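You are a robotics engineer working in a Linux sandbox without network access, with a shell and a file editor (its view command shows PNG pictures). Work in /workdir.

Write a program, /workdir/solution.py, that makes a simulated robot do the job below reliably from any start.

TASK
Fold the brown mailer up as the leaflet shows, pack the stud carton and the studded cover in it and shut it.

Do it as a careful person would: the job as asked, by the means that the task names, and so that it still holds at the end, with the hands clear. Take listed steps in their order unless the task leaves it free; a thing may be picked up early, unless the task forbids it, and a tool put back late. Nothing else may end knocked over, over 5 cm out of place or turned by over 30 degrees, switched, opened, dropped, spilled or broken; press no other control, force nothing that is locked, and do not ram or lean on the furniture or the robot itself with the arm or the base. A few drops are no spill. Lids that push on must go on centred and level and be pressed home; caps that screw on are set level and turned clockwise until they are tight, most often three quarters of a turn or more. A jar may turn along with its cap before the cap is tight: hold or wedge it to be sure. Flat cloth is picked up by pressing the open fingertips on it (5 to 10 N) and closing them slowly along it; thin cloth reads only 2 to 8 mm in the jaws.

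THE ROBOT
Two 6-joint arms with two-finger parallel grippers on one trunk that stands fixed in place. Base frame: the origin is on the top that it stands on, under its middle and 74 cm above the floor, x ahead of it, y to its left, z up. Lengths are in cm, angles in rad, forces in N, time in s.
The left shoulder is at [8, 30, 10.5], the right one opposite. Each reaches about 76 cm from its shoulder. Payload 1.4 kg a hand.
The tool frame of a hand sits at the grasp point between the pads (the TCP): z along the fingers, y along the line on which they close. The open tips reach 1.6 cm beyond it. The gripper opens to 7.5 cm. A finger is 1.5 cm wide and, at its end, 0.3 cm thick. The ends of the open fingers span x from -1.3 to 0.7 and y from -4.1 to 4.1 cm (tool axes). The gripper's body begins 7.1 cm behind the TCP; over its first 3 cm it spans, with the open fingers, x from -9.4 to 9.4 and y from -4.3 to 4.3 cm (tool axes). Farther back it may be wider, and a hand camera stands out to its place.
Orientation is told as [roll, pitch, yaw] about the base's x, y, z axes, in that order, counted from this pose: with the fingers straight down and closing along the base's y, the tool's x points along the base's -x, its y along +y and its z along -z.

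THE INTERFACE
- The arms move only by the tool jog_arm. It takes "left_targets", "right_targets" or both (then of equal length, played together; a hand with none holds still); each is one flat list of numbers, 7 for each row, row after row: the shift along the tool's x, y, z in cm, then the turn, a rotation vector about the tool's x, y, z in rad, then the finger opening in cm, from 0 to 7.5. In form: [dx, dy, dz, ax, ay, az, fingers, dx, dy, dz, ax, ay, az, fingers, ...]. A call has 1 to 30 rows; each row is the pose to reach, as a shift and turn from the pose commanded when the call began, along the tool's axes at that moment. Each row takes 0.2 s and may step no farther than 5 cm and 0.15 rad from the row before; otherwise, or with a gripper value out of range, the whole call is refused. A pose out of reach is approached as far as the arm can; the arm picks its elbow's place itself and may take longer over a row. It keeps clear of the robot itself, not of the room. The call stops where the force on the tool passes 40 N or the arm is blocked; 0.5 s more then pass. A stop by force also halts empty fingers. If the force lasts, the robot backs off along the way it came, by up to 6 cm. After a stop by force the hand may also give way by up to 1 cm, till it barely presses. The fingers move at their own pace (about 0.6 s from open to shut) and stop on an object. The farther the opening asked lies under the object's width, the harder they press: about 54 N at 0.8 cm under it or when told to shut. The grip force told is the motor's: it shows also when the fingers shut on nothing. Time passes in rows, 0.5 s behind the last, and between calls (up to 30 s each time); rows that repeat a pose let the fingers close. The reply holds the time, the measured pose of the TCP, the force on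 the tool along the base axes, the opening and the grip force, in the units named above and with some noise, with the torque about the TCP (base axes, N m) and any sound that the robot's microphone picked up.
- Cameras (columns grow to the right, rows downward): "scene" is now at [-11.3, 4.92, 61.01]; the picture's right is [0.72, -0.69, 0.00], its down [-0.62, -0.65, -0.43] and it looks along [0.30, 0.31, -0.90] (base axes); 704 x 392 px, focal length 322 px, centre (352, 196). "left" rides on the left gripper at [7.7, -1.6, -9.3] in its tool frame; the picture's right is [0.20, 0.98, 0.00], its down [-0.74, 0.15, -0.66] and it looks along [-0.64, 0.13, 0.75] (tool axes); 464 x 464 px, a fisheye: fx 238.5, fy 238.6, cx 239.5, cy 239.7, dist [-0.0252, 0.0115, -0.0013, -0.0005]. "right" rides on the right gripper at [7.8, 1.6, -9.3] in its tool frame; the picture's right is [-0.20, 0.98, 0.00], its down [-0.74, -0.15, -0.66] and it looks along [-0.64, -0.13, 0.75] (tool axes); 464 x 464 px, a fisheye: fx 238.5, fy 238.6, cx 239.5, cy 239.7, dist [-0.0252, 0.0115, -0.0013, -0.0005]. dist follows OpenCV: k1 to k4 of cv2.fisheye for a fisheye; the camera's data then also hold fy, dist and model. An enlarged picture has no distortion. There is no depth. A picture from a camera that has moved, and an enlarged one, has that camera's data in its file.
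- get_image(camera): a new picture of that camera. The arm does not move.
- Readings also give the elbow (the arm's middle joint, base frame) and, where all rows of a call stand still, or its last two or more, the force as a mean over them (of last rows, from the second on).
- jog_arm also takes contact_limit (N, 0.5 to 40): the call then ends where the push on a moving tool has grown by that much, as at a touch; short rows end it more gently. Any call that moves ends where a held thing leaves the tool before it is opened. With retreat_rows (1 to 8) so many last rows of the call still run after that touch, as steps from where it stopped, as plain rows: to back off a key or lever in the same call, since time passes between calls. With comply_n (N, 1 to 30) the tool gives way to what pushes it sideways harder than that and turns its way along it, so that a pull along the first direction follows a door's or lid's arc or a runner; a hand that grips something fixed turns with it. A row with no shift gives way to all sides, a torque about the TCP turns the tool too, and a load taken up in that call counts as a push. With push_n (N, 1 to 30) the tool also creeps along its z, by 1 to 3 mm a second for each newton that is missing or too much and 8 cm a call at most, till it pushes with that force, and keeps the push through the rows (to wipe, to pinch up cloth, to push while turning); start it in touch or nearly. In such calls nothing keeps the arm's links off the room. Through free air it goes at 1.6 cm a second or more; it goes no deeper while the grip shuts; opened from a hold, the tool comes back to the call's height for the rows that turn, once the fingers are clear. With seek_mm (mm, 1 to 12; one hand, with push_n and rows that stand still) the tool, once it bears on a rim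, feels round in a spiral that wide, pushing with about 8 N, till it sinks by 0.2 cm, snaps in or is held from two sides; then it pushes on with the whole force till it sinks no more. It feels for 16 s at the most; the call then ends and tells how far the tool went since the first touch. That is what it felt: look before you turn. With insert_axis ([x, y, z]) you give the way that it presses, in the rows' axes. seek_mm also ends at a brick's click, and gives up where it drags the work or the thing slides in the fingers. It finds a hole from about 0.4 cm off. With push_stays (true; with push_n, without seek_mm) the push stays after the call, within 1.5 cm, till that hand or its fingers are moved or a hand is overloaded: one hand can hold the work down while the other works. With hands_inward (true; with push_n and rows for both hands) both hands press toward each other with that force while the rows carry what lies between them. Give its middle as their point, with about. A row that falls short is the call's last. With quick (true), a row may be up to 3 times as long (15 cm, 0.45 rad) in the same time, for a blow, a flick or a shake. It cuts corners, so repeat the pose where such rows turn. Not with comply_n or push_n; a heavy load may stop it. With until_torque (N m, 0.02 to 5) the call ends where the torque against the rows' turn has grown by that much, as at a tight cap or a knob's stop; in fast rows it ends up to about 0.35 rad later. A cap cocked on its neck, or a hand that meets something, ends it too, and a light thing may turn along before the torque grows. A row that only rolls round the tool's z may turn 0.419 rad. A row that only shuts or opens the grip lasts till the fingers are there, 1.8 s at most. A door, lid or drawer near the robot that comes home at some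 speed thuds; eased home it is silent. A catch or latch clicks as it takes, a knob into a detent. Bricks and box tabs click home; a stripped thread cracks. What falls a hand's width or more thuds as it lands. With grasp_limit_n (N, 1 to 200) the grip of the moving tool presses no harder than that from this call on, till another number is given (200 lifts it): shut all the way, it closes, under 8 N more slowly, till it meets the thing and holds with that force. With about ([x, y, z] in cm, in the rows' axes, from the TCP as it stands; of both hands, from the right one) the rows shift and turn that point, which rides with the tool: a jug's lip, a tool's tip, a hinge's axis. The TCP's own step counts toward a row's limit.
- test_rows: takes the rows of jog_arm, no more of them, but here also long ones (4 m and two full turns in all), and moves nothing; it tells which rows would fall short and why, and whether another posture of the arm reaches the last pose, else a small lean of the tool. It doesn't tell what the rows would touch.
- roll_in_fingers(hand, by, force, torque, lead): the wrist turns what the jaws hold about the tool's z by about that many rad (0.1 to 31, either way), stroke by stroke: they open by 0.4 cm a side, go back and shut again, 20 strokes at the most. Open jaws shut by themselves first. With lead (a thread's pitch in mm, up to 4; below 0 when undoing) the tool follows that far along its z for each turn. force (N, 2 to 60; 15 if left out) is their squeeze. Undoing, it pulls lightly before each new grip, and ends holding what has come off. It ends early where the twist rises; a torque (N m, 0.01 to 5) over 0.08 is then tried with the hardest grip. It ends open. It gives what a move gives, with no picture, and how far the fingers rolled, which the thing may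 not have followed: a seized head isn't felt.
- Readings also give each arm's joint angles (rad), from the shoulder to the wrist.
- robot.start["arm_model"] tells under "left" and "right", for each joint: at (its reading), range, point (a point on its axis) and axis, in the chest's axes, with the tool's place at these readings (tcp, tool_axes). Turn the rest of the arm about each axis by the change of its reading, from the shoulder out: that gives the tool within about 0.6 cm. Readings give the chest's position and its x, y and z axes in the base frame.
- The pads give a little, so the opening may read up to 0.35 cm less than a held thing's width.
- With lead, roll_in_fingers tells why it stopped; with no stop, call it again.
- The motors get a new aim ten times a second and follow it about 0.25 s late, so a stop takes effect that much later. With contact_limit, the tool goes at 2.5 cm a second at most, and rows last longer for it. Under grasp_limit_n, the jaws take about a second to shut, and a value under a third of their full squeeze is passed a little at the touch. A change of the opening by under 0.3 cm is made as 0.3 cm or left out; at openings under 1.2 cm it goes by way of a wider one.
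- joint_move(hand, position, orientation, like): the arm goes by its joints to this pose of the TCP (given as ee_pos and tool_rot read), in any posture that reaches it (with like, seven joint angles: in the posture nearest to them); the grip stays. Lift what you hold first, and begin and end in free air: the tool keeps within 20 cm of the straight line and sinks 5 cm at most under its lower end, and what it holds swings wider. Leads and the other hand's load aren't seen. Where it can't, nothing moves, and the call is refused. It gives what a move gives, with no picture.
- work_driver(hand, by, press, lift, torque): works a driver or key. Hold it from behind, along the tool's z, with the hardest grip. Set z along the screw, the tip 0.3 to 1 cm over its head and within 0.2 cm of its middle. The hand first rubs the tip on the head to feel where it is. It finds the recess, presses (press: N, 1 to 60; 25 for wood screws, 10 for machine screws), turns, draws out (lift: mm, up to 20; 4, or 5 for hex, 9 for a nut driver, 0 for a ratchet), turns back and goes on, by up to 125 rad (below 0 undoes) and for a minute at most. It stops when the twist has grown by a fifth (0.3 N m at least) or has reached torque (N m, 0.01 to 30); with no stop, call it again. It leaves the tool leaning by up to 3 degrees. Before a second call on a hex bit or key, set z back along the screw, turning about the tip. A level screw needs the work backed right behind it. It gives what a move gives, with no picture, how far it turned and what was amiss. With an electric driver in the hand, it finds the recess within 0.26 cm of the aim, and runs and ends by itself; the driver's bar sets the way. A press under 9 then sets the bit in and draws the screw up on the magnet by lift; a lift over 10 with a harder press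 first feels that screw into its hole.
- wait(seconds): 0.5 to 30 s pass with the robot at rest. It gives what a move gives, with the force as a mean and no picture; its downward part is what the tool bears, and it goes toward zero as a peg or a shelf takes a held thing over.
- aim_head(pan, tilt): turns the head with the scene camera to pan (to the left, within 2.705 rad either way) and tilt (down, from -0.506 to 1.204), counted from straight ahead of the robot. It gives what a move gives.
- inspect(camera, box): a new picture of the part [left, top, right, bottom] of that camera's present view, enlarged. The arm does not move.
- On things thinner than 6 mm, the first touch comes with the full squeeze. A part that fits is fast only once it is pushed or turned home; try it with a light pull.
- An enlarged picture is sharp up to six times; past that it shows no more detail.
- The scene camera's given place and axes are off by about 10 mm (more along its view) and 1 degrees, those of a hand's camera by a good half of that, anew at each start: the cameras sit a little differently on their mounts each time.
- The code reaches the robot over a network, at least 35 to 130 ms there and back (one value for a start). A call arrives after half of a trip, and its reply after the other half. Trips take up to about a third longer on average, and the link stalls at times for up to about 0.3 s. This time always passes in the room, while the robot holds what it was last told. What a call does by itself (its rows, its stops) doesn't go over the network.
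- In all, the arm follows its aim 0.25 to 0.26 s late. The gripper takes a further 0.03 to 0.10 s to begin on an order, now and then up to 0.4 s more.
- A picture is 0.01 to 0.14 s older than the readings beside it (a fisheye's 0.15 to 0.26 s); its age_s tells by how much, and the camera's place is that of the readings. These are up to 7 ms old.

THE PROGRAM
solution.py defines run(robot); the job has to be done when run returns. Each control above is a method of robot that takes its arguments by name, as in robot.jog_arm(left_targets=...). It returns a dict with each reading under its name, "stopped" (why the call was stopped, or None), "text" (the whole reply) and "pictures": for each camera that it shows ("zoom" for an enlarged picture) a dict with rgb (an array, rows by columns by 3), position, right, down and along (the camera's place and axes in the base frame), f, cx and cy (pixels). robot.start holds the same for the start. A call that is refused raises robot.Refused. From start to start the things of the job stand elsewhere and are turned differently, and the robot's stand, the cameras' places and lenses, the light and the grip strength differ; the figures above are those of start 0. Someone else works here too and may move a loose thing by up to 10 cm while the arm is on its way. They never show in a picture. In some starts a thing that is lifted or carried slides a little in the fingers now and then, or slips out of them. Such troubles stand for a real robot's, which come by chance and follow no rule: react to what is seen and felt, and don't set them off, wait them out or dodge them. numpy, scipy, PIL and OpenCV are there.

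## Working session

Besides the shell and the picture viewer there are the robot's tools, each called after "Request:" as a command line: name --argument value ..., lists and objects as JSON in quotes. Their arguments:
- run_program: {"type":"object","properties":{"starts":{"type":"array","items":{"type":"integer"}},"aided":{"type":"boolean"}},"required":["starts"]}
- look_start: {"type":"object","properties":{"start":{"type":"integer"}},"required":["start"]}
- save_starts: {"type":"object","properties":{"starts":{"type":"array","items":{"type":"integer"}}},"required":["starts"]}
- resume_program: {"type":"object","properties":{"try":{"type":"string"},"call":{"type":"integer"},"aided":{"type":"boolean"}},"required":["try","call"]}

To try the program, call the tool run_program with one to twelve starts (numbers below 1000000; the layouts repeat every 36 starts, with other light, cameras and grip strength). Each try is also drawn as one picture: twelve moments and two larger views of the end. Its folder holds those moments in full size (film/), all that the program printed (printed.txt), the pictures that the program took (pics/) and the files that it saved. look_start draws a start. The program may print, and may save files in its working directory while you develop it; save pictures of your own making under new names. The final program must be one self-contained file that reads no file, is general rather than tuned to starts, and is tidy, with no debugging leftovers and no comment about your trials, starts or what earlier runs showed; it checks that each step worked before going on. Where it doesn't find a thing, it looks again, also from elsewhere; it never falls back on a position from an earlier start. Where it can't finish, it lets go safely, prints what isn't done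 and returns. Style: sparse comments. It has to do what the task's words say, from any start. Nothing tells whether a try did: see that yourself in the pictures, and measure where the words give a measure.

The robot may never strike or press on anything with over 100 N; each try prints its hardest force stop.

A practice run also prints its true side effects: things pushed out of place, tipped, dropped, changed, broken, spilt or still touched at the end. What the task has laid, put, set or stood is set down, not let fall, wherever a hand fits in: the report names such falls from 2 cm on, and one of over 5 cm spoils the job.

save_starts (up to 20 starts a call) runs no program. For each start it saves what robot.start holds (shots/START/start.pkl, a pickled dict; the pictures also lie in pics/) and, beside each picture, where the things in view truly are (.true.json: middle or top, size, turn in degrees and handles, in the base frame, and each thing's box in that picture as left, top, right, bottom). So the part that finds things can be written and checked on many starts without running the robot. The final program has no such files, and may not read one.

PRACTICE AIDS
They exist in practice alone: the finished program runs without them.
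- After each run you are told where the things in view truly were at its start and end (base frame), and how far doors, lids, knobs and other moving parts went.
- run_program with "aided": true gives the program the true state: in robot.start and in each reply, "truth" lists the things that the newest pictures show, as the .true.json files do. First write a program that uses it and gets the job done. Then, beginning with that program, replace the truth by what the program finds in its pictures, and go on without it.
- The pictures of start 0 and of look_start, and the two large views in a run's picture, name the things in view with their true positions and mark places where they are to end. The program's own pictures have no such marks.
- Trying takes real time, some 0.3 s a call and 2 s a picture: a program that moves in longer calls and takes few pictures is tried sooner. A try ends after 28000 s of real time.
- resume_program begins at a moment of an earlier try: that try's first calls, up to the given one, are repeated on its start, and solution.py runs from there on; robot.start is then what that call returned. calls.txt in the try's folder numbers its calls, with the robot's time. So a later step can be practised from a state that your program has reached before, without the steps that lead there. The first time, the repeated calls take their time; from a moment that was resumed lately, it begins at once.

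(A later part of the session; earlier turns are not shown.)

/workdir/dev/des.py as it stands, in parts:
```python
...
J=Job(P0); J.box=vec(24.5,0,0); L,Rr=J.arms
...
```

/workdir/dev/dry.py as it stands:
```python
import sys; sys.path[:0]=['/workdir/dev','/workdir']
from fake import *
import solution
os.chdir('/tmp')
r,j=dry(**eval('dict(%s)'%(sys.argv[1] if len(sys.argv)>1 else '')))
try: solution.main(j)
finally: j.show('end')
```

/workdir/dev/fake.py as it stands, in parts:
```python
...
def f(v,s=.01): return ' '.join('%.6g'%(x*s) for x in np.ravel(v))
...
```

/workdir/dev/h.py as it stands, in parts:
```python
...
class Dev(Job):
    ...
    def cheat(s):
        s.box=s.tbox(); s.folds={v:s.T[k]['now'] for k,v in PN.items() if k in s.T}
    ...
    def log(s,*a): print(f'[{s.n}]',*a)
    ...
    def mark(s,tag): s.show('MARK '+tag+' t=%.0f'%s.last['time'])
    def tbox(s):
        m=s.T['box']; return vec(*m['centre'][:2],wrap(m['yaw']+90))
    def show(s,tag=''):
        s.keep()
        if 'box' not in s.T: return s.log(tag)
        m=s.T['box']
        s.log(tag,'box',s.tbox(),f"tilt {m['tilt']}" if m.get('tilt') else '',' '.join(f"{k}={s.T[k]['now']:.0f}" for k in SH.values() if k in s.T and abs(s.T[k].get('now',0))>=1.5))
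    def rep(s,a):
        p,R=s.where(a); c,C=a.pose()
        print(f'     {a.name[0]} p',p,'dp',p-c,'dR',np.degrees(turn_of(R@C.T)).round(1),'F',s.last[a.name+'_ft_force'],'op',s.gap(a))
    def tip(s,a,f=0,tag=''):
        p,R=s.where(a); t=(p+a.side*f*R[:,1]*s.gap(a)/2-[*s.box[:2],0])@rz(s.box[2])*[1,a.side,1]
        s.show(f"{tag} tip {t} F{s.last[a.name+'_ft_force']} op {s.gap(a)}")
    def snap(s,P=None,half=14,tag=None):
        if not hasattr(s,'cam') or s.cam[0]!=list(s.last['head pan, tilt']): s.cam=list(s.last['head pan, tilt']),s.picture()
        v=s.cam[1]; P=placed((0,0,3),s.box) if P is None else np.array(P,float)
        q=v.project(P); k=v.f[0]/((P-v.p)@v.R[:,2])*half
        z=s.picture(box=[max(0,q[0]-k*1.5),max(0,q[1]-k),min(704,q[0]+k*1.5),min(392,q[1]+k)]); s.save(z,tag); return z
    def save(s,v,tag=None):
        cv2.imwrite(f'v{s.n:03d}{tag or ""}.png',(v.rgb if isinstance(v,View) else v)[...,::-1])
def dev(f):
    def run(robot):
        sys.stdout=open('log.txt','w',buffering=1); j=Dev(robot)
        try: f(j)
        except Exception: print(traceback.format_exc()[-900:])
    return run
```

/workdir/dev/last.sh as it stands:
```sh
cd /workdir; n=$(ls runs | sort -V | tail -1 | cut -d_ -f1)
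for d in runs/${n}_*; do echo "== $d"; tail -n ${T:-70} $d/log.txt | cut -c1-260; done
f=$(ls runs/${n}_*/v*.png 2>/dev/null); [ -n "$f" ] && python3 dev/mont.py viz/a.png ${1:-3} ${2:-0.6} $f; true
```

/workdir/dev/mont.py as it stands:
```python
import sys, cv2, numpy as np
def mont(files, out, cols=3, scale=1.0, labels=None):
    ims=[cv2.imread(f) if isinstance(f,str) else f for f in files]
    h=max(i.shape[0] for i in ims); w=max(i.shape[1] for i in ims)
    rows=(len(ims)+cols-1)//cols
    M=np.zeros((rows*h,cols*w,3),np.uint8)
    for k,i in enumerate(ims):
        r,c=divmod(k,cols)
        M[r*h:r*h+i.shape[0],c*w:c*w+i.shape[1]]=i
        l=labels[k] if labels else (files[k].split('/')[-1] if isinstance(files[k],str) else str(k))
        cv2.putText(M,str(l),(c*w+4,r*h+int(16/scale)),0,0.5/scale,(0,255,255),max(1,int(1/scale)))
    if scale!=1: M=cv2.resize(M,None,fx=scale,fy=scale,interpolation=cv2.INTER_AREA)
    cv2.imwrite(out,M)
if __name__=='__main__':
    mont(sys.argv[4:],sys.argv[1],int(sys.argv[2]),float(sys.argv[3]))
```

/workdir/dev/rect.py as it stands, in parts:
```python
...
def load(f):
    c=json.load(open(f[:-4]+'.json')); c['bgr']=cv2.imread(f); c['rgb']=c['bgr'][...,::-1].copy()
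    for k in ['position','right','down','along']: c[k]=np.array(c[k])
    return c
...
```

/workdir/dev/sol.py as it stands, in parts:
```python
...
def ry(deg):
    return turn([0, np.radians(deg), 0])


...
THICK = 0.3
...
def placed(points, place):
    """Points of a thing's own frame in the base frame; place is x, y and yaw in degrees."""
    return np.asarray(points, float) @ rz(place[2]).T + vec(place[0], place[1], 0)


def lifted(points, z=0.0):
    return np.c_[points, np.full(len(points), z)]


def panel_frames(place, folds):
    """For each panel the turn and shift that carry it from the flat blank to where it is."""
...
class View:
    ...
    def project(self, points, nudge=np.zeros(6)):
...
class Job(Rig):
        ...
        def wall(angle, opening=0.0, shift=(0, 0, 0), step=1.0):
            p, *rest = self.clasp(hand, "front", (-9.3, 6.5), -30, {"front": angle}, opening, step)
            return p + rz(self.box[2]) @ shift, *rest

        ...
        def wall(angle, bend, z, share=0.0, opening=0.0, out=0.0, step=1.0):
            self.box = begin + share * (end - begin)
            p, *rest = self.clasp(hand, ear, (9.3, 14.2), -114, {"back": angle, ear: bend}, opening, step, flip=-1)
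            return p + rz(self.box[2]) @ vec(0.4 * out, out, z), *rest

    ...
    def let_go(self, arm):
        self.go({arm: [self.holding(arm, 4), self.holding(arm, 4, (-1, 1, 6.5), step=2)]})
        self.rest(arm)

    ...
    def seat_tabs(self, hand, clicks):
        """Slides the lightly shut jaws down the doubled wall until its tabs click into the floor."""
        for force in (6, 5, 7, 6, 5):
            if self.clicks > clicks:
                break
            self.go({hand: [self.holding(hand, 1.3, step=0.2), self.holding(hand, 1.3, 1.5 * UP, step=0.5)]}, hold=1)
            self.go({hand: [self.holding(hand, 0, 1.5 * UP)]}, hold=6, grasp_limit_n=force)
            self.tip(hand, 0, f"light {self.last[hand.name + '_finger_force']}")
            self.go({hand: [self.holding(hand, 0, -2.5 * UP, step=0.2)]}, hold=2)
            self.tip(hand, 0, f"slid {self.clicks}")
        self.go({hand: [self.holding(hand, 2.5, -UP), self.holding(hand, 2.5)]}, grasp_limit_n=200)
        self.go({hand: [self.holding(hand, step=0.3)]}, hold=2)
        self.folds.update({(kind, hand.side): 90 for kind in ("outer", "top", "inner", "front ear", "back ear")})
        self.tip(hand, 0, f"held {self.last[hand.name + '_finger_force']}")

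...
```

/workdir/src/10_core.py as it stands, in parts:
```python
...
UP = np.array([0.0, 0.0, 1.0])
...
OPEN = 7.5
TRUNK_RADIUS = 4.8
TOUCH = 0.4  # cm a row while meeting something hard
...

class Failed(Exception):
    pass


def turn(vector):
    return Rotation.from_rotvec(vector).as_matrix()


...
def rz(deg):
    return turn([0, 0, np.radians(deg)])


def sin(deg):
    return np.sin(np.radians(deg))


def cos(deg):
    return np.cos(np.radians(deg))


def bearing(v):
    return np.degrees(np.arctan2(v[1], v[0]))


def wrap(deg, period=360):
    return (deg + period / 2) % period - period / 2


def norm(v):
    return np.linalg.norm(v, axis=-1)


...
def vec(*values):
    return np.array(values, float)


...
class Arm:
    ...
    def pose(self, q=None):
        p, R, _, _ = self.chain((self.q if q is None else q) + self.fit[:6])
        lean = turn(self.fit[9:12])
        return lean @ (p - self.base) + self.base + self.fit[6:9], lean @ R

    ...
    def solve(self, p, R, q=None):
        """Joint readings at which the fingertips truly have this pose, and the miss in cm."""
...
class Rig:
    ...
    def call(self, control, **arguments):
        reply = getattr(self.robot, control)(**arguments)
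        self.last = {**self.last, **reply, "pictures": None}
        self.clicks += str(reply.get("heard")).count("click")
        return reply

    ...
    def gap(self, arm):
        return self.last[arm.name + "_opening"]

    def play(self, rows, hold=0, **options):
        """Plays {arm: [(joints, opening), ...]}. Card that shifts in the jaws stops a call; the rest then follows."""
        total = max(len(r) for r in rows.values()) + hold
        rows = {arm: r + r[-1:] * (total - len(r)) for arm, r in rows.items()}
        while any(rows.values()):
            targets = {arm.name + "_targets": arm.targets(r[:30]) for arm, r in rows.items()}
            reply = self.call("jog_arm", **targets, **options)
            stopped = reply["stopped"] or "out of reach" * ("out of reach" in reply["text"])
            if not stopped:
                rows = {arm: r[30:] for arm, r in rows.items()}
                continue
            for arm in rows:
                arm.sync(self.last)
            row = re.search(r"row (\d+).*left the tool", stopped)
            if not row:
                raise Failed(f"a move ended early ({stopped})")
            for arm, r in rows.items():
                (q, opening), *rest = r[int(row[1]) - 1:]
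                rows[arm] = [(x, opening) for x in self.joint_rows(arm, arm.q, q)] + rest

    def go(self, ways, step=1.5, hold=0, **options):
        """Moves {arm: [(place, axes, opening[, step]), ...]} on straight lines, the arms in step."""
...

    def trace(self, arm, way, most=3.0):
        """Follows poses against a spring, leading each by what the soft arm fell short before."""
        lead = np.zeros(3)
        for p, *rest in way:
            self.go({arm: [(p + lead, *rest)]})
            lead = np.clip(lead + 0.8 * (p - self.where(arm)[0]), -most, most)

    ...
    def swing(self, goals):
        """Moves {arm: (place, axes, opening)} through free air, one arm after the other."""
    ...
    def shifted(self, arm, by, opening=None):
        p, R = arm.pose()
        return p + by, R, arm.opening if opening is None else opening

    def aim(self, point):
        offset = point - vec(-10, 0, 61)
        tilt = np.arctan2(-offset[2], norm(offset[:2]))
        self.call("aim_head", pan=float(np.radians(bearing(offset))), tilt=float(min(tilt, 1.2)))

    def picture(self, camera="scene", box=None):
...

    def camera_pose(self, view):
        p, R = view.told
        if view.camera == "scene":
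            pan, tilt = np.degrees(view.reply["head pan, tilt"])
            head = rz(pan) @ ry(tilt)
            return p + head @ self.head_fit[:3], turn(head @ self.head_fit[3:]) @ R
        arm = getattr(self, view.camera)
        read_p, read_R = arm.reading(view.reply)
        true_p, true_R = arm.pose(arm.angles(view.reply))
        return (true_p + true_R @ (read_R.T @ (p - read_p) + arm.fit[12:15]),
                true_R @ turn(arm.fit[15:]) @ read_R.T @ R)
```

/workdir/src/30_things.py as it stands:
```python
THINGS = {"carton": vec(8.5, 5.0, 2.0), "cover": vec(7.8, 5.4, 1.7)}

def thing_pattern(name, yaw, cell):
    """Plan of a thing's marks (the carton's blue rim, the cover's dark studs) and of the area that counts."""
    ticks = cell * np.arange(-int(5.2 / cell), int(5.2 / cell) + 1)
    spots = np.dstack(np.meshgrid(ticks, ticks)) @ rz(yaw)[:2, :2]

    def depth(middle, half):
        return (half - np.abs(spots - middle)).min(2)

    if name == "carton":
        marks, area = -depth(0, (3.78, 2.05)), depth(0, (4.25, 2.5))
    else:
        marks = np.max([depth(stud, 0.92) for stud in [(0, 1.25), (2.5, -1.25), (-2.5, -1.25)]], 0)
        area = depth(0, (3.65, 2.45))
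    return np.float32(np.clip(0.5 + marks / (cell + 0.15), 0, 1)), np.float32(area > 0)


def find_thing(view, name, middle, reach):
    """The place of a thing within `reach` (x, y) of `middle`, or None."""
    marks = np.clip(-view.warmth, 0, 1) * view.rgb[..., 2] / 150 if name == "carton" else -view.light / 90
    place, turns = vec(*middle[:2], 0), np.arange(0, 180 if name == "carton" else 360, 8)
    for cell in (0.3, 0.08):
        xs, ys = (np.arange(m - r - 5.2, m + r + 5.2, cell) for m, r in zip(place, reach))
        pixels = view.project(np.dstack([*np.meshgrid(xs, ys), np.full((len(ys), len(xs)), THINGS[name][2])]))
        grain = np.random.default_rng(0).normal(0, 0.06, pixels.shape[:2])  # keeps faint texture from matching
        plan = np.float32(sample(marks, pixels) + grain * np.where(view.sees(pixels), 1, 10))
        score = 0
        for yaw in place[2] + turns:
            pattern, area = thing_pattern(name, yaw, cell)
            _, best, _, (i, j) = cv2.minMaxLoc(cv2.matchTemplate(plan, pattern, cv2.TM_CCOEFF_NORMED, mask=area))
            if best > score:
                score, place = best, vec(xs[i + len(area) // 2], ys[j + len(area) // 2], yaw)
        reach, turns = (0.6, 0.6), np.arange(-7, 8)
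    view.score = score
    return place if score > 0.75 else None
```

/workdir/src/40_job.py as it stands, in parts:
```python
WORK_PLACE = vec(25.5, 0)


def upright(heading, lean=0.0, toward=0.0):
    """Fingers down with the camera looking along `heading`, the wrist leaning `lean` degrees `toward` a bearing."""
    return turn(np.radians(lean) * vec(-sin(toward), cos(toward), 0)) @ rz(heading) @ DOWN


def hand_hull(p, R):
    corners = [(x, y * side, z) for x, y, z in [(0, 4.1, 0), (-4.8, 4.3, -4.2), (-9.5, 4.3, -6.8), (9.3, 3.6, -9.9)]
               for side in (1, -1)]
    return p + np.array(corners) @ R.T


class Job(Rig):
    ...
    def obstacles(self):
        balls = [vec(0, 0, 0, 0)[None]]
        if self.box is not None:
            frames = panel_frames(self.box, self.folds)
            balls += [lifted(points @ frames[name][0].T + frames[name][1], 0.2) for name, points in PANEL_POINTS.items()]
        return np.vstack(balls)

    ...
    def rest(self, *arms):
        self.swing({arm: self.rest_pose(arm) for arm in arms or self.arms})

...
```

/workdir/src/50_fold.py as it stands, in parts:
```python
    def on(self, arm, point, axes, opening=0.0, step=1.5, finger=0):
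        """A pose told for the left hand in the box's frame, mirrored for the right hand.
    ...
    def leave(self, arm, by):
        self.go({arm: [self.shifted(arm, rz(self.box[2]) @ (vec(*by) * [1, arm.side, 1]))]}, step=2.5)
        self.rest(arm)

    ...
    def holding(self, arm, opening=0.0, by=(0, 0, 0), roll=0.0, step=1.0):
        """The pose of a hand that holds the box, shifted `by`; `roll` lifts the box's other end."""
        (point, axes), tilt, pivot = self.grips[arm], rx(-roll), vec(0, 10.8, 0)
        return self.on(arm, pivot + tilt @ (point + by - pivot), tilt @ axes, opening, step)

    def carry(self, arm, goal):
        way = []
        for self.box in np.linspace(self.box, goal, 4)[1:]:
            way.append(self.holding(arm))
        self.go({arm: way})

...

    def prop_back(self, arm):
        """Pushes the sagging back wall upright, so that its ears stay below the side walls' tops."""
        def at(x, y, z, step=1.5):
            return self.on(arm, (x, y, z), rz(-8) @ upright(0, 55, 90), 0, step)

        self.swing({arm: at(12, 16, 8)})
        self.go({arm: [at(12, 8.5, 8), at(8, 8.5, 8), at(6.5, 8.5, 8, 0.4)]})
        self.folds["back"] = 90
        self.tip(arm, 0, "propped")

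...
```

```bash
cd /workdir; python3 - <<'E'
s=open('src/30_things.py').read()
i=s.index('    marks = np.clip(-view');k=s.index('    place, turns =')
s=s[:i]+'''    blue = np.clip(-view.warmth, 0, 0.8) * np.clip(view.rgb[..., 2] / np.float32(50), 0, 1)
    marks = blue if name == "carton" else -view.light / 90
'''+s[k:]
s=s.replace('''    view.score = score
    return place if score > 0.75 else None''','    return score, place').replace('"""The place of a thing within `reach` (x, y) of `middle`, or None."""','"""The best match for a thing within `reach` (x, y) of `middle`: its quality and place."""')
open('src/30_things.py','w').write(s)
s=open('src/40_job.py').read()
s=s.replace('''        balls = [vec(0, 0, 0, 0)[None]]
''','''        balls = [np.zeros((1, 4))] + [lifted(placed([(-2, 0, 0), (2, 0, 0)], at), 3.3) for at in self.things.values()]
''')
open('src/40_job.py','w').write(s)
s=open('src/10_core.py').read()
s=s.replace('''    def camera_pose(self''','''    def close_up(self, view, point, half):
        """An enlarged picture of what lies within `half` cm of a point in the head camera's present view."""
        pixel, size = view.project(point), view.f[0] * half / ((point - view.p) @ view.R[:, 2])
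        return self.picture(box=np.clip([pixel - size, pixel + size], 0, view.rgb.shape[1::-1]).ravel())

    def camera_pose(self''')
open('src/10_core.py','w').write(s)
E
cat > src/45_pack.py <<'E'

    def spot_thing(self, name):
        """Looks for a thing with the head camera, where it was last first."""
        spots = [vec(18, 35, 0), vec(20, -25, 0)]
        if name in self.things:
            spots.insert(0, self.things[name] * [1, 1, 0])
        for spot in spots:
            self.aim(spot)
            view = self.picture()
            score, place = find_thing(view, name, (22, 0), (28, 82))
            if score > 0.5:
                score, place = find_thing(self.close_up(view, vec(*place[:2], 1), 11), name, place, (1, 1))
            self.log(name, score, place, self.miss(name, place))
            if score > 0.76:
                self.things[name] = place
                return True
        return False

    def locate_thing(self, name):
        """Finds a thing; the arms, which may hide it, take other postures between the looks."""
        if self.spot_thing(name):
            return
        for x, y, heading in [(26, 46, 20), (36, 22, -10), (14, 60, 60)]:
            self.swing({arm: (vec(x, y * arm.side, 13), upright(heading * arm.side), OPEN) for arm in self.arms})
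            if self.spot_thing(name):
                return self.rest()
        raise Failed(f"the {name} was not found")

    def ease(self, arm, name, place, lean):
        """The least margin that the arm has when it grips a thing at this place, its yaw being the heading."""
        rims = [placed(THINGS[other] * [[0.5, 0.5, 1], [0.5, -0.5, 1], [-0.5, 0.5, 1], [-0.5, -0.5, 1]], at)
                for other, at in self.things.items() if other != name]
        margins = []
        for z in (0, 6):
            q, miss = arm.solve(*over(place, lean, z)[:2])
            balls = arm.balls(q, OPEN)
            hand, own = balls[:36], np.vstack([balls[36:43], [[*arm.base[:2], 3, 4.5]]])
            margins += [4 - 20 * miss, 1 + 10 * np.abs(q - arm.limits).min(),
                        (cdist(hand[:, :3], own[:, :3]) - own[:, 3] - hand[:, 3:]).min() - 0.5,
                        (norm(balls[:, :2]) - balls[:, 3]).min() - TRUNK_RADIUS - 1,
                        (balls[:, 0] + 7 + 0.3 * balls[:, 2] - balls[:, 3]).min(),
                        *((cdist(hand[:, :3], rim) - hand[:, 3:]).min() + 1 for rim in rims)]
        return min(margins)

    def best_grip(self, arm, name, leans):
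        """The margin, the turn against the thing's yaw and the lean of the best grip."""
        return max((self.ease(arm, name, self.things[name] + [0, 0, flip], lean) - 0.01 * abs(lean), flip, lean)
                   for flip in (0, 180) for lean in leans)

    def pick(self, arm, name, flip, lean):
        """Takes a thing after a last look from the hand, and returns where; None if it is not there."""
        place = self.things[name] + [0, 0, flip]
        self.swing({arm: over(place, lean, 6)})
        self.call("wait", seconds=0.5)
        view = self.picture(arm.name)
        score, seen = find_thing(view, name, place, (4, 4))
        self.log("hand", name, score, seen, self.miss(name, seen)); self.save(view)
        if score < 0.62 or norm((seen - place)[:2]) > 1.8 or abs(wrap(seen[2] - place[2], 180)) > 12:
            return None
        place = vec(*seen[:2], place[2] + wrap(seen[2] - place[2], 180))
        self.trace(arm, [over(place, lean, 4), over(place, lean, 2.8), over(place, lean, 0.1, step=0.6)], 1)
        self.go({arm: [self.shifted(arm, 0, 0)]}, hold=3, grasp_limit_n=25)
        self.rep(arm); self.log(self.last[arm.name + "_finger_force"])
        return place

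    def holds(self, arm, name):
        return abs(self.gap(arm) - THINGS[name][1]) < 0.7

    def haul(self, arm, name, lean, begin, end):
        """Carries a thing low over the table, on an arc round the arm's base."""
        def polar(place):
            out = place[:2] - arm.base[:2]
            return norm(out), bearing(out), wrap(place[2] - bearing(out))

        places = [vec(*arm.base[:2], 0) + [r * cos(angle), r * sin(angle), angle + roll]
                  for r, angle, roll in np.linspace(polar(begin), polar(end), 8)]
        others = [at[:2] for other, at in self.things.items() if other != name]
        z = 3.3 if cdist(np.array(places)[:, :2], others).min() < 10 else 1.7
        self.go({arm: [over(place, lean, z, 0, 2.5) for place in places]}, loaded=True)

    def set_down(self, arm, name, place, lean, floor=0.0):
        self.trace(arm, [over(place, lean, floor + 1.2, 0), over(place, lean, floor - 0.2, 0, TOUCH)], 1, loaded=True)
        self.rep(arm)
        opening = THINGS[name][1] + 1.2
        self.go({arm: [self.shifted(arm, 0, opening)]}, hold=2)
        self.go({arm: [over(place, lean, 3, opening), over(place, lean, 9, opening)]}, grasp_limit_n=200)

    def free_place(self, arm, name, lean, spots, wanted):
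        """The first of the spots where the arm can leave a thing so that `wanted` holds for its place."""
        others = self.things.copy()
        del self.things[name]
        taken, self.things = self.obstacles(), others
        for spot in spots:
            if (norm(taken[:, :2] - spot) - taken[:, 3]).min() > 6.3:
                margin, yaw = max((min(self.ease(arm, name, vec(*spot, yaw), lean), wanted(vec(*spot, yaw))), yaw)
                                  for yaw in range(-180, 180, 15))
                if margin > 1:
                    return vec(*spot, yaw)
        raise Failed(f"there is no free place for the {name}")

    def park(self, name):
        """Gets a thing out of the work area, to where the left hand can take it for packing."""
        def takes(place, lean):
            return max(self.ease(self.left, name, place + [0, 0, flip], lean) for flip in (0, 180))

        for _ in range(8):
            if self.things[name][1] > 34.5 and takes(self.things[name], PACKING_LEAN) > 0.5:
                return
            arm = max(self.arms, key=lambda a: min(self.best_grip(a, name, LEANS)[0], 0.3) + 0.01 * a.side)
            _, flip, lean = self.best_grip(arm, name, LEANS)
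            if arm is self.left:
                goal = self.free_place(arm, name, lean, PARKING_SPOTS, lambda place: takes(place, PACKING_LEAN))
            else:
                goal = self.free_place(arm, name, lean, PASSING_SPOTS, lambda place: takes(place, 0))
            self.log("park", name, arm.name, _, flip, lean, goal)
            self.transfer(arm, name, flip, lean, goal)
            self.locate_thing(name)
        raise Failed(f"the {name} could not be moved aside")

    def transfer(self, arm, name, flip, lean, goal, gate=None):
        """Moves a thing to the goal, from the gate on over the box's wall. Ends at rest, whatever came of it."""
        try:
            place = self.pick(arm, name, flip, lean)
            if place is None or not self.holds(arm, name):
                raise Lost
            self.haul(arm, name, lean, place, goal if gate is None else gate)
            if gate is not None:
                self.go({arm: [over(gate, lean, 8.3, 0, 2.5), over(goal, lean, 8.3, 0, 2.5)]}, loaded=True)
            self.set_down(arm, name, goal, lean, 0 if gate is None else THICK)
            self.things[name] = goal
        except Lost:
            self.log("LOST")
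            self.go({arm: [self.shifted(arm, 0, 6.6), self.shifted(arm, max(0, 9 - arm.pose()[0][2]) * UP, 6.6)]},
                    grasp_limit_n=200)
        if gate is not None and norm((arm.pose()[0] - self.box)[:2]) < 16:
            self.go({arm: [over(gate, lean, 9, arm.opening, 2.5)]})
        self.rest(arm)

    def packed(self, name):
        corners = placed(THINGS[name] * [[0.5, 0.5, 0], [0.5, -0.5, 0], [-0.5, 0.5, 0], [-0.5, -0.5, 0]], self.things[name])
        return np.all(np.abs((corners - self.box) @ rz(self.box[2]))[:, :2] < (5.7, 9.2))

    def pack(self, name, y):
        for _ in range(5):
            self.locate_thing(name)
            if self.packed(name):
                return
            if norm((self.things[name] - self.box)[:2]) > 12 and self.best_grip(self.left, name, [PACKING_LEAN])[0] < 0:
                self.park(name)
            goal, gate = (placed((0.3, side, 0), self.box) + self.box[2] * UP for side in (y, 18.5))
            self.transfer(self.left, name, self.best_grip(self.left, name, [PACKING_LEAN])[1], PACKING_LEAN, goal, gate)
        raise Failed(f"the {name} could not be packed")
E
python3 - <<'E'
s=open('/workdir/src/40_job.py').read()
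s=s.replace('''WORK_PLACE = vec(25.5, 0)
''','''WORK_PLACE = vec(25.5, 0)
LEANS = range(-30, 46, 15)
PACKING_LEAN = 36  # keeps the hand off the upright lid
PARKING_SPOTS = sorted(((x, y) for x in range(8, 31, 2) for y in range(37, 56, 2)), key=lambda spot: spot[1] - 0.3 * spot[0])
PASSING_SPOTS = sorted(((x, y) for x in range(12, 31, 2) for y in range(-4, 13, 2)), key=lambda spot: abs(spot[1]))
''')
s=s.replace('''def hand_hull''','''def over(place, lean, z, opening=OPEN, step=1.5):
    """The pose that grips a thing lying at this place across its width, raised by z."""
    return vec(*place[:2], z), upright(place[2], lean, place[2] + 180), opening, step


def hand_hull''')
open('/workdir/src/40_job.py','w').write(s)
s=open('/workdir/src/10_core.py').read()
s=s.replace('''class Failed(Exception):
    pass
''','''class Failed(Exception):
    pass


class Lost(Failed):
    """What the hand should hold is not in it."""
''')
s=s.replace("def play(self, rows, hold=0, **options):","def play(self, rows, hold=0, loaded=False, **options):")
s=s.replace('''                raise Failed(f"a move ended early ({stopped})")
''','''                raise Failed(f"a move ended early ({stopped})")
            if loaded:
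                raise Lost
''')
s=s.replace("def trace(self, arm, way, most=3.0):","def trace(self, arm, way, most=3.0, **options):").replace("self.go({arm: [(p + lead, *rest)]})","self.go({arm: [(p + lead, *rest)]}, **options)")
open('/workdir/src/10_core.py','w').write(s)
s=open('/workdir/dev/h.py').read()
s=s.replace("    def tbox(s):",'''    def titem(s,n):
        t=s.T.get({'carton':'stud carton','cover':'studded cover'}[n]); return t and vec(*t['centre'][:2],t['yaw'])
    def miss(s,n,p):
        t=s.titem(n); return '' if t is None else 'err %.1f %.1f %.0f'%(*(p-t)[:2],wrap(p[2]-t[2],180))
    def tbox(s):''')
open('/workdir/dev/h.py','w').write(s)
E
cat > /tmp/v.py <<'E'
import sys,json; sys.path.insert(0,'/workdir/dev')
from des import *
for s in range(36):
    d=json.load(open(f'shots/{s}/pics/000_scene.true.json')); d=d if isinstance(d,list) else d['things']; T={t['name']:vec(*t['centre'][:2],t.get('yaw',0)) for t in d if 'centre' in t}
    J.things={'carton':T['stud carton'],'cover':T['studded cover']}; o=f'{s:2d}'
    for n in THINGS:
        o+=' | '+' '.join('%s %4.1f %3d'%(a.name[0],*np.array(J.best_grip(a,n,LEANS))[[0,2]]) for a in J.arms if J.best_grip(a,n,LEANS)[0]>-3)+(' pk %.1f'%J.best_grip(L,n,[36])[0] if J.things[n][1]>34.5 else '')
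    print(o)
E
python3 /tmp/v.py
```

```text
 0 | l  4.0   0 pk 1.3 | l  3.7  15 pk 1.6
 1 | l  4.0   0 r  3.8  15 | l  4.0   0 r -0.2  45
 2 | l  3.1 -15 r  2.2  45 | l  3.8  15 r  3.7  30
 3 | l  3.2   0 pk -1.0 | l  3.9   0 r  3.8  15
 4 | l  3.8  15 pk 2.3 | l  4.0   0 pk 1.1
 5 | l  4.0   0 r  3.7  30 | l  4.0   0
 6 | l  1.8 -30 r  2.2 -15 | l  3.8   0 r  3.6  30
 7 | l  3.7 -15 r  2.9  30 | l  2.3 -15 r  2.9 -30
 8 | l  3.8  15 pk 3.1 | l  4.0   0 pk 2.4
 9 | l  3.9   0 | l  3.8   0 r  3.7  30
10 | l  3.9   0 pk 0.5 | l  3.9   0 pk 3.0
11 | l  4.0   0 r  3.8  15 | l  3.0 -15 r  3.5  45
12 | l  3.8  15 pk 3.5 | l  4.0   0 pk -1.7
13 | l  3.9   0 pk 1.9 | l  3.1 -15 pk -3.6
14 | l  4.0   0 r  2.6  15 | l  3.7  15 r  4.0   0
15 | l  2.8 -30 r  1.2  30 | l  4.0   0 r  3.6  30
16 | l  2.2 -15 r  2.9  30 | l  4.0   0 r  3.5  45
17 | l  3.8  15 r  3.6 -30 | l  3.9   0 r  2.2  45
18 | l  4.0   0 | l  4.0   0 r  3.6  30
19 | l  4.0   0 pk 3.6 | l  4.0   0 pk 3.4
20 | l  4.0   0 | l  1.8 -15 r  0.8  15
21 | l  4.0   0 pk 1.7 | l  3.9   0 pk 3.6
22 | l  4.0   0 r  3.5  45 | l  1.9  30 r  1.7  30
23 | l  3.8  15 pk 3.6 | l  3.5  45 pk 3.6
24 | l  3.9   0 r  3.7  30 | l -0.1 -30
25 | l  4.0   0 | l -0.5  30 pk -1.1
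26 | l  4.0   0 r  3.5  45 | l  2.4 -15
27 | l  4.0   0 r  3.7  30 | l  3.3   0 r  2.4  45
28 | l  4.0   0 r  2.6  15 | l  3.7  15 r  4.0   0
29 | l  4.0   0 r  3.7  30 | l  4.0   0
30 | l  4.0   0 pk 3.6 | l  3.6  30 pk 3.6
31 | l  3.9   0 pk 2.2 | l  4.0   0 pk 3.5
32 | l  4.0   0 pk 3.6 | l  3.7  15 pk 3.6
33 | l  0.4   0 r -0.5  45 | l  3.9   0 r  2.7 -15
34 | l  3.0 -15 r  3.2  45 | l  1.2  30 r  1.5   0
35 | l  3.8  15 pk 3.5 | l  4.0   0 pk 3.1
```

```bash
cd /workdir; sed -i 's/^LEANS = .*/LEANS = (-30, -15, 0, 15, 27, 38)/' src/40_job.py; cat > solution.py <<'E'
import sys; sys.path.insert(0,'/workdir/dev')
from h import *
def main(j):
    L,R=j.arms
    j.let_go(R); j.let_go(L); j.mark('free'); j.cheat()
    for n in THINGS: j.locate_thing(n)
    for n in THINGS: j.park(n)
    j.mark('parked')
    j.pack('carton',-3.9); j.mark('one'); j.pack('cover',3.9); j.mark('packed'); j.snap(half=16)
run=dev(main)
E
```

```text
(no output)
```

Request:
resume_program --try "052_start13" --call 252 --aided true

```text
start 13: the program ran to its end; ended at 740 s after 82 calls; force stops 0; side effects: sp cover is still touched; picture: runs/056_start13/film.png
truly, at the start (base frame, cm): brown mailer middle [21.8, 1.4, 0.2], turned 79.0 degrees; stud carton middle [9.1, 60.9, 1.0], turned -2.0 degrees; brown mailer inside top [21.4, 1.5, 0.3], turned 79.0 degrees; studded cover middle [19.3, 36.6, 0.9], turned -129.0 degrees; brown mailer left front ear middle [28.2, -13.3, 0.2], turned to -0.0 degrees (shut 90.0, open 0.0); brown mailer left inner wall middle [17.9, -18.8, 0.2], turned to 0.0 degrees (shut 90.0, open 0.0); brown mailer left wall top middle [18.6, -15.6, 0.2], turned to 0.0 degrees (shut 90.0, open 0.0); brown mailer left outer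 wall middle [19.2, -12.2, 0.2], turned to 0.0 degrees (shut 90.0, open 0.0); brown mailer front wall middle [30.8, -0.3, 0.2], turned to 0.0 degrees (shut 90.0, open 0.0); brown mailer left back ear middle [10.4, -9.9, 0.2], turned to 0.0 degrees (shut 90.0, open 0.0); brown mailer right inner wall middle [25.6, 21.7, 0.2], turned to 0.0 degrees (shut 90.0, open 0.0); brown mailer back wall middle [12.7, 3.1, 0.2], turned to -0.0 degrees (shut 90.0, open 0.0); brown mailer right front ear middle [33.2, 12.7, 0.2], turned to -0.0 degrees (shut 90.0, open 0.0); brown mailer right wall top middle [25.0, 18.4, 0.2], turned to 0.0 degrees (shut 90.0, open 0.0)
truly, at the end (base frame, cm): brown mailer middle [27.5, 7.2, 0.2], turned -82.0 degrees; stud carton middle [27.8, 3.2, 1.3], turned -173.0 degrees; brown mailer inside top [27.9, 7.2, 0.3], turned -82.0 degrees; studded cover middle [27.8, 29.5, 2.0], turned -13.0 degrees; brown mailer left outer wall middle [25.9, 17.9, 3.2], turned to 89.6 degrees (shut 90.0, open 0.0); brown mailer left inner wall middle [26.0, 17.2, 3.4], turned to 100.3 degrees (shut 90.0, open 0.0); brown mailer left wall top middle [25.9, 17.6, 6.3], turned to 78.9 degrees (shut 90.0, open 0.0); brown mailer left lid wing middle [31.9, 19.9, 12.4], turned to -0.3 degrees (shut 90.0, open 0.0); brown mailer back wall middle [33.6, 8.1, 3.2], turned to 89.1 degrees (shut 90.0, open 0.0); brown mailer front wall middle [21.3, 6.3, 3.2], turned to 89.2 degrees (shut 90.0, open 0.0); brown mailer lid middle [33.7, 8.1, 12.2], turned to 0.4 degrees (shut 90.0, open 0.0); brown mailer tuck flap middle [33.8, 8.1, 20.9], turned to 0.0 degrees (shut 90.0, open 0.0); brown mailer right inner wall middle [28.9, -2.8, 3.3], turned to 97.2 degrees (shut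 90.0, open 0.0); brown mailer right wall top middle [29.0, -3.2, 6.3], turned to 82.1 degrees (shut 90.0, open 0.0); brown mailer right outer wall middle [29.1, -3.6, 3.2], turned to 89.6 degrees (shut 90.0, open 0.0); brown mailer right lid wing middle [35.4, -3.7, 12.4], turned to 0.4 degrees (shut 90.0, open 0.0)
truly, parts that move: brown mailer left front ear turns from 90 (shut) to 0 (open) degrees: -0 at the start, -0 to 89.5 on the way, 89.5 at the end; brown mailer left inner wall turns from 90 (shut) to 0 (open) degrees: 0 at the start, 0 to 101.3 on the way, 100.3 at the end; brown mailer left wall top turns from 90 (shut) to 0 (open) degrees: 0 at the start, 0 to 79.1 on the way, 78.9 at the end; brown mailer left outer wall turns from 90 (shut) to 0 (open) degrees: 0 at the start, 0 to 89.7 on the way, 89.6 at the end; brown mailer front wall turns from 90 (shut) to 0 (open) degrees: 0 at the start, 0 to 89.2 on the way, 89.2 at the end; brown mailer left back ear turns from 90 (shut) to 0 (open) degrees: 0 at the start, 0 to 0 on the way, 0 at the end; brown mailer right inner wall turns from 90 (shut) to 0 (open) degrees: 0 at the start, 0 to 98 on the way, 97.2 at the end; brown mailer back wall turns from 90 (shut) to 0 (open) degrees: -0 at the start, -0 to 89.1 on the way, 89.1 at the end
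```

```bash
cd /workdir; sh dev/last.sh 4 0.55 | sed 's/lFE.*rIW=[0-9]*//'
```

```text
== runs/056_start13
[256] MARK free t=617 box [27.4  7.2  8. ]  FW=89 BW=89 
[259] carton 0.94657301902771 [ 8.7  60.88 -1.  ] err -0.4 -0.0 1
[262] cover 0.5670567750930786 [ 19.34  33.04 230.  ] err 0.0 -3.6 -1
[265] cover 0.45432355999946594 [ 48.9  -66.84 136.  ] err 29.6 -103.4 85
[268] cover 0.5740156173706055 [ 19.34  33.04 230.  ] err 0.0 -3.6 -1
[271] cover 0.4884549379348755 [ 39.94 -55.34 270.  ] err 20.6 -91.9 39
[275] cover 0.4917421340942383 [ 19.8   81.12 189.  ] err 0.5 44.5 -42
[278] cover 0.4740053117275238 [ 13.6  -54.56  35.  ] err -5.7 -91.2 -16
[283] cover 0.8239006400108337 [ 18.96  36.48 232.  ] err -0.3 -0.1 1
[285] park cover left 2.153106054646354 180 -30 [ 30.  37. 135.]
[288] hand cover 0.8004168272018433 [ 19.1  36.7 232. ] err -0.2 0.1 1
     l p [19.06 36.68  0.4 ] dp [-0.28 -0.16  0.29] dR [-0.5  0.5  0.2] F [1.8, 0.0, 3.5] op 5.38
[292] 22.5
     l p [30.25 37.    0.33] dp [ 0.07 -0.05  0.41] dR [-0.3 -0.8  0.2] F [-0.7, 0.4, 5.0] op 5.38
[301] cover 0.8131477236747742 [ 30.22  36.72 315.  ] err -0.4 -0.1 0
[301] MARK parked t=683 box [27.4  7.2  8. ]  FW=89 BW=89 
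[304] carton 0.954265832901001 [  8.84  60.86 179.  ] err -0.3 -0.0 1
[307] hand carton 0.8969258069992065 [ 8.08 61.06 -1.  ] err -1.0 0.2 1
     l p [ 7.95 61.28  0.31] dp [-0.18  0.2   0.22] dR [ 0.2  0.1 -0.1] F [0.3, 0.6, 4.0] op 4.97
[311] 21.8
     l p [28.32  3.36  0.41] dp [-0.2   0.19  0.2 ] dR [ 0.  -0.   0.1] F [-2.6, 2.0, 3.6] op 4.97
[323] carton 0.8051974177360535 [27.9   3.34  8.  ] err 0.1 0.1 1
[323] MARK one t=724 box [27.5  7.2  8. ]  FW=89 BW=89 
[326] cover 0.8109478950500488 [ 30.22  36.72 315.  ] err -0.4 -0.1 0
[329] hand cover 0.7274572253227234 [ 30.2   37.16 315.  ] err -0.4 0.4 0
     l p [30.43 37.25  0.2 ] dp [ 0.07  0.04 -0.04] dR [-0.  -0.5 -0.2] F [-1.2, 1.1, 2.9] op 5.33
[333] 21.6
   [334] TXT ["left hand out of reach, approached as far as the arm can: row 10 (row 10: the arm would meet the robot's body; short by 0.7 cm and 0.035 rad)"]
^^^^^^^^^^^^^^^^^^^^^^^^^^^^^^^^^^^^
  File "/workdir/dev/sol.py", line 846, in transfer
    self.haul(arm, name, lean, place, goal if gate is None else gate)
    ~~~~~~~~~^^^^^^^^^^^^^^^^^^^^^^^^^^^^^^^^^^^^^^^^^^^^^^^^^^^^^^^^
  File "/workdir/dev/sol.py", line 799, in haul
    self.go({arm: [over(place, lean, z, 0, 2.5) for place in places]}, loaded=True)
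    ~~~~~~~^^^^^^^^^^^^^^^^^^^^^^^^^^^^^^^^^^^^^^^^^^^^^^^^^^^^^^^^^^^^^^^^^^^^^^^^
  File "/workdir/dev/sol.py", line 250, in go
    self.play({arm: r[1:] for arm, r in rows.items()}, hold, **options)
    ~~~~~~~~~^^^^^^^^^^^^^^^^^^^^^^^^^^^^^^^^^^^^^^^^^^^^^^^^^^^^^^^^^^
  File "/workdir/dev/h.py", line 49, in play
    return super().play(rows,*a,**k)
           ~~~~~~~~~~~~^^^^^^^^^^^^^
  File "/workdir/dev/sol.py", line 228, in play
    raise Failed(f"a move ended early ({stopped})")
sol.Failed: a move ended early (out of reach)
```

View /workdir/viz/a.png

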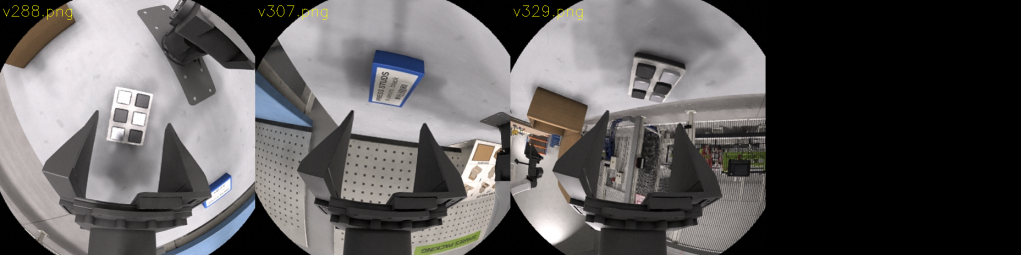

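```bash
cd /workdir; python3 - <<'E'
s=open('src/45_pack.py').read()
i=s.index('    def ease(');k=s.index('    def best_grip')
s=s[:i]+'''    def margin(self, arm, pose):
        """How well a pose keeps from the arm's limits, its own base, the trunk and the leaflet."""
        q, miss = arm.solve(*pose[:2])
        balls = arm.balls(q, OPEN)
        hand, own = balls[:36], np.vstack([balls[36:43], [[*arm.base[:2], 3, 4.5]]])
        return min(4 - 20 * miss, 1 + 10 * np.abs(q - arm.limits).min(),
                   (cdist(hand[:, :3], own[:, :3]) - own[:, 3] - hand[:, 3:]).min() - 1,
                   (norm(balls[:, :2]) - balls[:, 3]).min() - TRUNK_RADIUS - 1,
                   (balls[:, 0] + 7 + 0.3 * balls[:, 2] - balls[:, 3]).min())

    def ease(self, arm, name, place, lean):
        """The least margin of a grip on a thing at this place, its yaw being the hand's heading."""
        hand = arm.balls(arm.solve(*over(place, lean, 0)[:2])[0], OPEN)[:36]
        gaps = [(cdist(hand[:, :3], top_corners(other, at)) - hand[:, 3:]).min() + 1
                for other, at in self.things.items() if other != name]
        return min(gaps + [self.margin(arm, over(place, lean, z)) for z in (0, 6)])

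'''+s[k:]
s=s.replace('''        if score < 0.62 or norm((seen - place)[:2]) > 1.8 or abs(wrap(seen[2] - place[2], 180)) > 12:
            return None
        place = vec(*seen[:2], place[2] + wrap(seen[2] - place[2], 180))
''','''        along, across, twist = (seen - place) @ rz(place[2])
        if score < 0.6 or abs(along) > 1.8 or abs(across) > 1.5 or abs(wrap(twist, 180)) > 10:
            return None
        place = place + rz(place[2]) @ vec(0.3 * along, 0.8 * across, 0.5 * wrap(twist, 180))
''')
i=s.index('        places = [vec(*arm.base');k=s.index('        others = [at[:2]')
s=s[:i]+'''        def arc(bulge):
            stations = np.linspace(polar(begin), polar(end), 8) + np.outer(sin(np.linspace(0, 180, 8)), (bulge, 0, 0))
            return [arm.base + [r * cos(angle), r * sin(angle), angle + roll] for r, angle, roll in stations]

        places = max(map(arc, (0, -3, 3, -6, 6, 9)),
                     key=lambda way: min(2, *(self.margin(arm, over(place, lean, 2)) for place in way[1:-1])))
'''+s[k:]
i=s.index('        corners = placed(THINGS[name]');k=s.index('    def pack(')
s=s[:i]+'''        corners = (top_corners(name, self.things[name]) - self.box) @ rz(self.box[2])
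        return np.all(np.abs(corners[:, :2]) < (5.7, 9.2))

'''+s[k:]
open('src/45_pack.py','w').write(s)
s=open('src/30_things.py').read()
s=s.replace('''def thing_pattern''','''def top_corners(name, place):
    return placed(THINGS[name] * [(x, y, 1) for x in (0.5, -0.5) for y in (0.5, -0.5)], place)


def thing_pattern''')
open('src/30_things.py','w').write(s)
s=open('src/50_fold.py').read()
s=s.replace('''    def prop_back(''','''    def hold_side(self, arm):
        self.grips[arm] = vec(-1.8, 10.5, 3), upright(0, 38, 180)
        self.swing({arm: self.holding(arm, 5, (-1, 0, 6.5))})
        self.go({arm: [self.holding(arm, 5, (0, 0, 0.5)), self.holding(arm, 0, (0, 0, 0.5), step=0.4)]}, hold=2)
        self.tip(arm, 0, "held")

    def prop_back(''')
open('src/50_fold.py','w').write(s)
E
cat > src/60_lid.py <<'E'

    def fold_flap(self, hand):
        """Takes the upright flap by its end and turns it forward."""
        def at(angle, opening=0.0, y=6.8, step=1.0):
            R, t = panel_frames((0, 0, 0), {"back": 90, "flap": angle})["flap"]
            return self.on(hand, R @ vec(27.3, y, THICK / 2) + t, ry(-angle) @ upright(-90, 90, 90), opening, step)

        self.swing({hand: at(0, 6, 13)})
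        self.go({hand: [at(0, 6), at(0, step=0.6)]}, hold=2)
        self.tip(hand, 0, "clasped")
        self.trace(hand, [at(angle) for angle in (20, 40, 60, 80, 100, 114, 114)], 1.5)
        self.call("wait", seconds=5)
        self.tip(hand, 0, "turned"); self.snap(half=18)
        self.go({hand: [at(95), at(75), at(70, 3.5), at(70, 3.5, 14, 2)]})
        self.folds["flap"] = 65
        self.show("flap")

    def at_wing(self, hand, angle, lid=0.0, height=5.6, out=0.0, opening=None, step=1.0):
        """One fingertip on the wing's outer face, `height` from the lid's crease; the other finger behind the lid."""
        R, t = panel_frames((0, 0, 0), {"back": 90, "lid": lid, ("wing", 1): angle})["wing", 1]
        if opening is None:
            opening = 4 * sin(angle) - 0.3 * cos(angle) + 0.3
        return self.on(hand, R @ vec(12.24 + height, 13.7 + out, -0.15) + t,
                       ry(-lid) @ upright(-90, 72, 90), opening, step, -1)

    def fold_wing(self, hand):
        """Sweeps a wing forward with one finger and pinches it against the lid, which the hand then holds."""
        self.swing({hand: self.at_wing(hand, -28, out=4, opening=2)})
        self.go({hand: [self.at_wing(hand, angle, max(0, 10 * sin(1.7 * angle)), opening=np.clip(2 + angle / 20, 2, 6))
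                        for angle in np.linspace(-28, 110, 8)]})
        self.tip(hand, -1, "poked")
        self.trace(hand, [self.at_wing(hand, 110, opening=5), self.at_wing(hand, 130, step=0.5), self.at_wing(hand, 155, step=0.3)], 1.5)
        self.tip(hand, -1, "pinched")

    def tuck_wings(self):
        """Lowers the lid with both wings pinched, until the side walls keep them in."""
        self.call("wait", seconds=6)
        self.go({arm: [self.at_wing(arm, 130, height=8.3)] for arm in self.arms})
        for lids in ((10, 20, 30), (40, 48, 56)):
            self.go({arm: [self.at_wing(arm, 130, lid, 8.3) for lid in lids] for arm in self.arms})
            for arm in self.arms: self.tip(arm, -1, lids)
        self.call("wait", seconds=5); self.snap(half=18)
        self.go({arm: [self.shifted(arm, rz(self.box[2]) @ vec(0, 8 * arm.side, 1))] for arm in self.arms})
        self.folds.update({"lid": 40, ("wing", 1): 88, ("wing", -1): 88})
        self.show("tucked")
        self.rest()
E
cat > solution.py <<'E'
import sys; sys.path.insert(0,'/workdir/dev')
from h import *
def main(j):
    L,R=j.arms
    if j.grips:
        j.hold_side(R); j.carry(R,vec(28,-4,0)); j.let_go(R)
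        j.pack('carton',-3.9); j.pack('cover',3.9); j.mark('packed'); j.snap(half=16)
    j.hold_side(R); j.carry(R,vec(27.5,-8,6)); j.fold_flap(L); j.leave(L,(0,8,0)); j.mark('flap')
    j.carry(R,vec(26,0,0)); j.fold_wing(L); j.let_go(R); j.mark('left'); j.fold_wing(R); j.mark('both'); j.tuck_wings(); j.mark('done'); j.snap(half=18)
run=dev(main)
E
python3 dev/dry.py "box=(28,-4,0),edge=38,angles=TRAY,items=((28.3,-7.9,0,.3),(28.3,-.1,0,.3))" 2>&1| sed 's/lFE.*rIW=[0-9]*//'
```

```text
[2] t=6.6 held tip [-1.73 10.5   3.43] F[0, 0, 0] op 0.84 box [28.  -4.   0.2]  FW=86 BW=86 
        hits r.f0/rIW:21.0 r.f1/rOW:21.2 r.f1'/rOW:1.5 r.f0'/rIW:1.1
[5] t=16.7 clasped tip [ 6.34  6.63 21.48] F[0, 0, 0] op 0.16 box [27.7 -7.9  6.3]  FW=84 BW=89  LID=2
        hits r.f1/rOW:32.6 r.f1'/rOW:7.0 r.f0/rIW:38.7 r.f0'/rIW:4.3 l.f0/FLAP:8.8 l.f1/FLAP:8.9
[13] t=30.0 turned tip [ 3.37  6.88 16.91] F[0, 0, 0] op 0.24 box [27.6 -7.8  6.8]  FW=84 BW=84  LID=8 FLAP=112
        hits l.f0/FLAP:10.3 l.f1/FLAP:12.2 r.f1/rOW:22.5 r.f1'/rOW:4.2 r.f0/rIW:22.8 r.f0'/rIW:1.4 r.f0'''/FLAP:3.5
[14] t=33.3 flap box [27.6 -7.9  6.4]  FW=84 BW=84  LID=2 FLAP=65
        hits l.f0/FLAP:7.3 l.f1/FLAP:10.0 r.f0'''/FLAP:2.2 r.f1/rOW:21.6 r.f1'/rOW:3.4 r.f0/rIW:24.2 r.f0'/rIW:2.2
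[14] t=33.3 end box [27.6 -7.9  6.4]  FW=84 BW=84  LID=2 FLAP=65
Traceback (most recent call last):
  File "/workdir/dev/dry.py", line 6, in <module>
    try: solution.main(j)
         ~~~~~~~~~~~~~^^^
  File "/workdir/solution.py", line 8, in main
    j.hold_side(R); j.carry(R,vec(27.5,-8,6)); j.fold_flap(L); j.leave(L,(0,8,0)); j.mark('flap')
                                                               ~~~~~~~^^^^^^^^^^^
  File "/workdir/dev/sol.py", line 898, in leave
    self.go({arm: [self.shifted(arm, rz(self.box[2]) @ (vec(*by) * [1, arm.side, 1]))]}, step=2.5)
    ~~~~~~~^^^^^^^^^^^^^^^^^^^^^^^^^^^^^^^^^^^^^^^^^^^^^^^^^^^^^^^^^^^^^^^^^^^^^^^^^^^^^^^^^^^^^^^
  File "/workdir/dev/sol.py", line 249, in go
    rows[arm] += zip(arm.line(q, goal, count), np.linspace(opening, goal[2], count + 1)[1:])
                     ~~~~~~~~^^^^^^^^^^^^^^^^
  File "/workdir/dev/sol.py", line 173, in line
    raise Failed(f"the {self.name} arm cannot reach {np.round(goal[0], 1)}")
sol.Failed: the left arm cannot reach [28.5 14.2 19.3]
```

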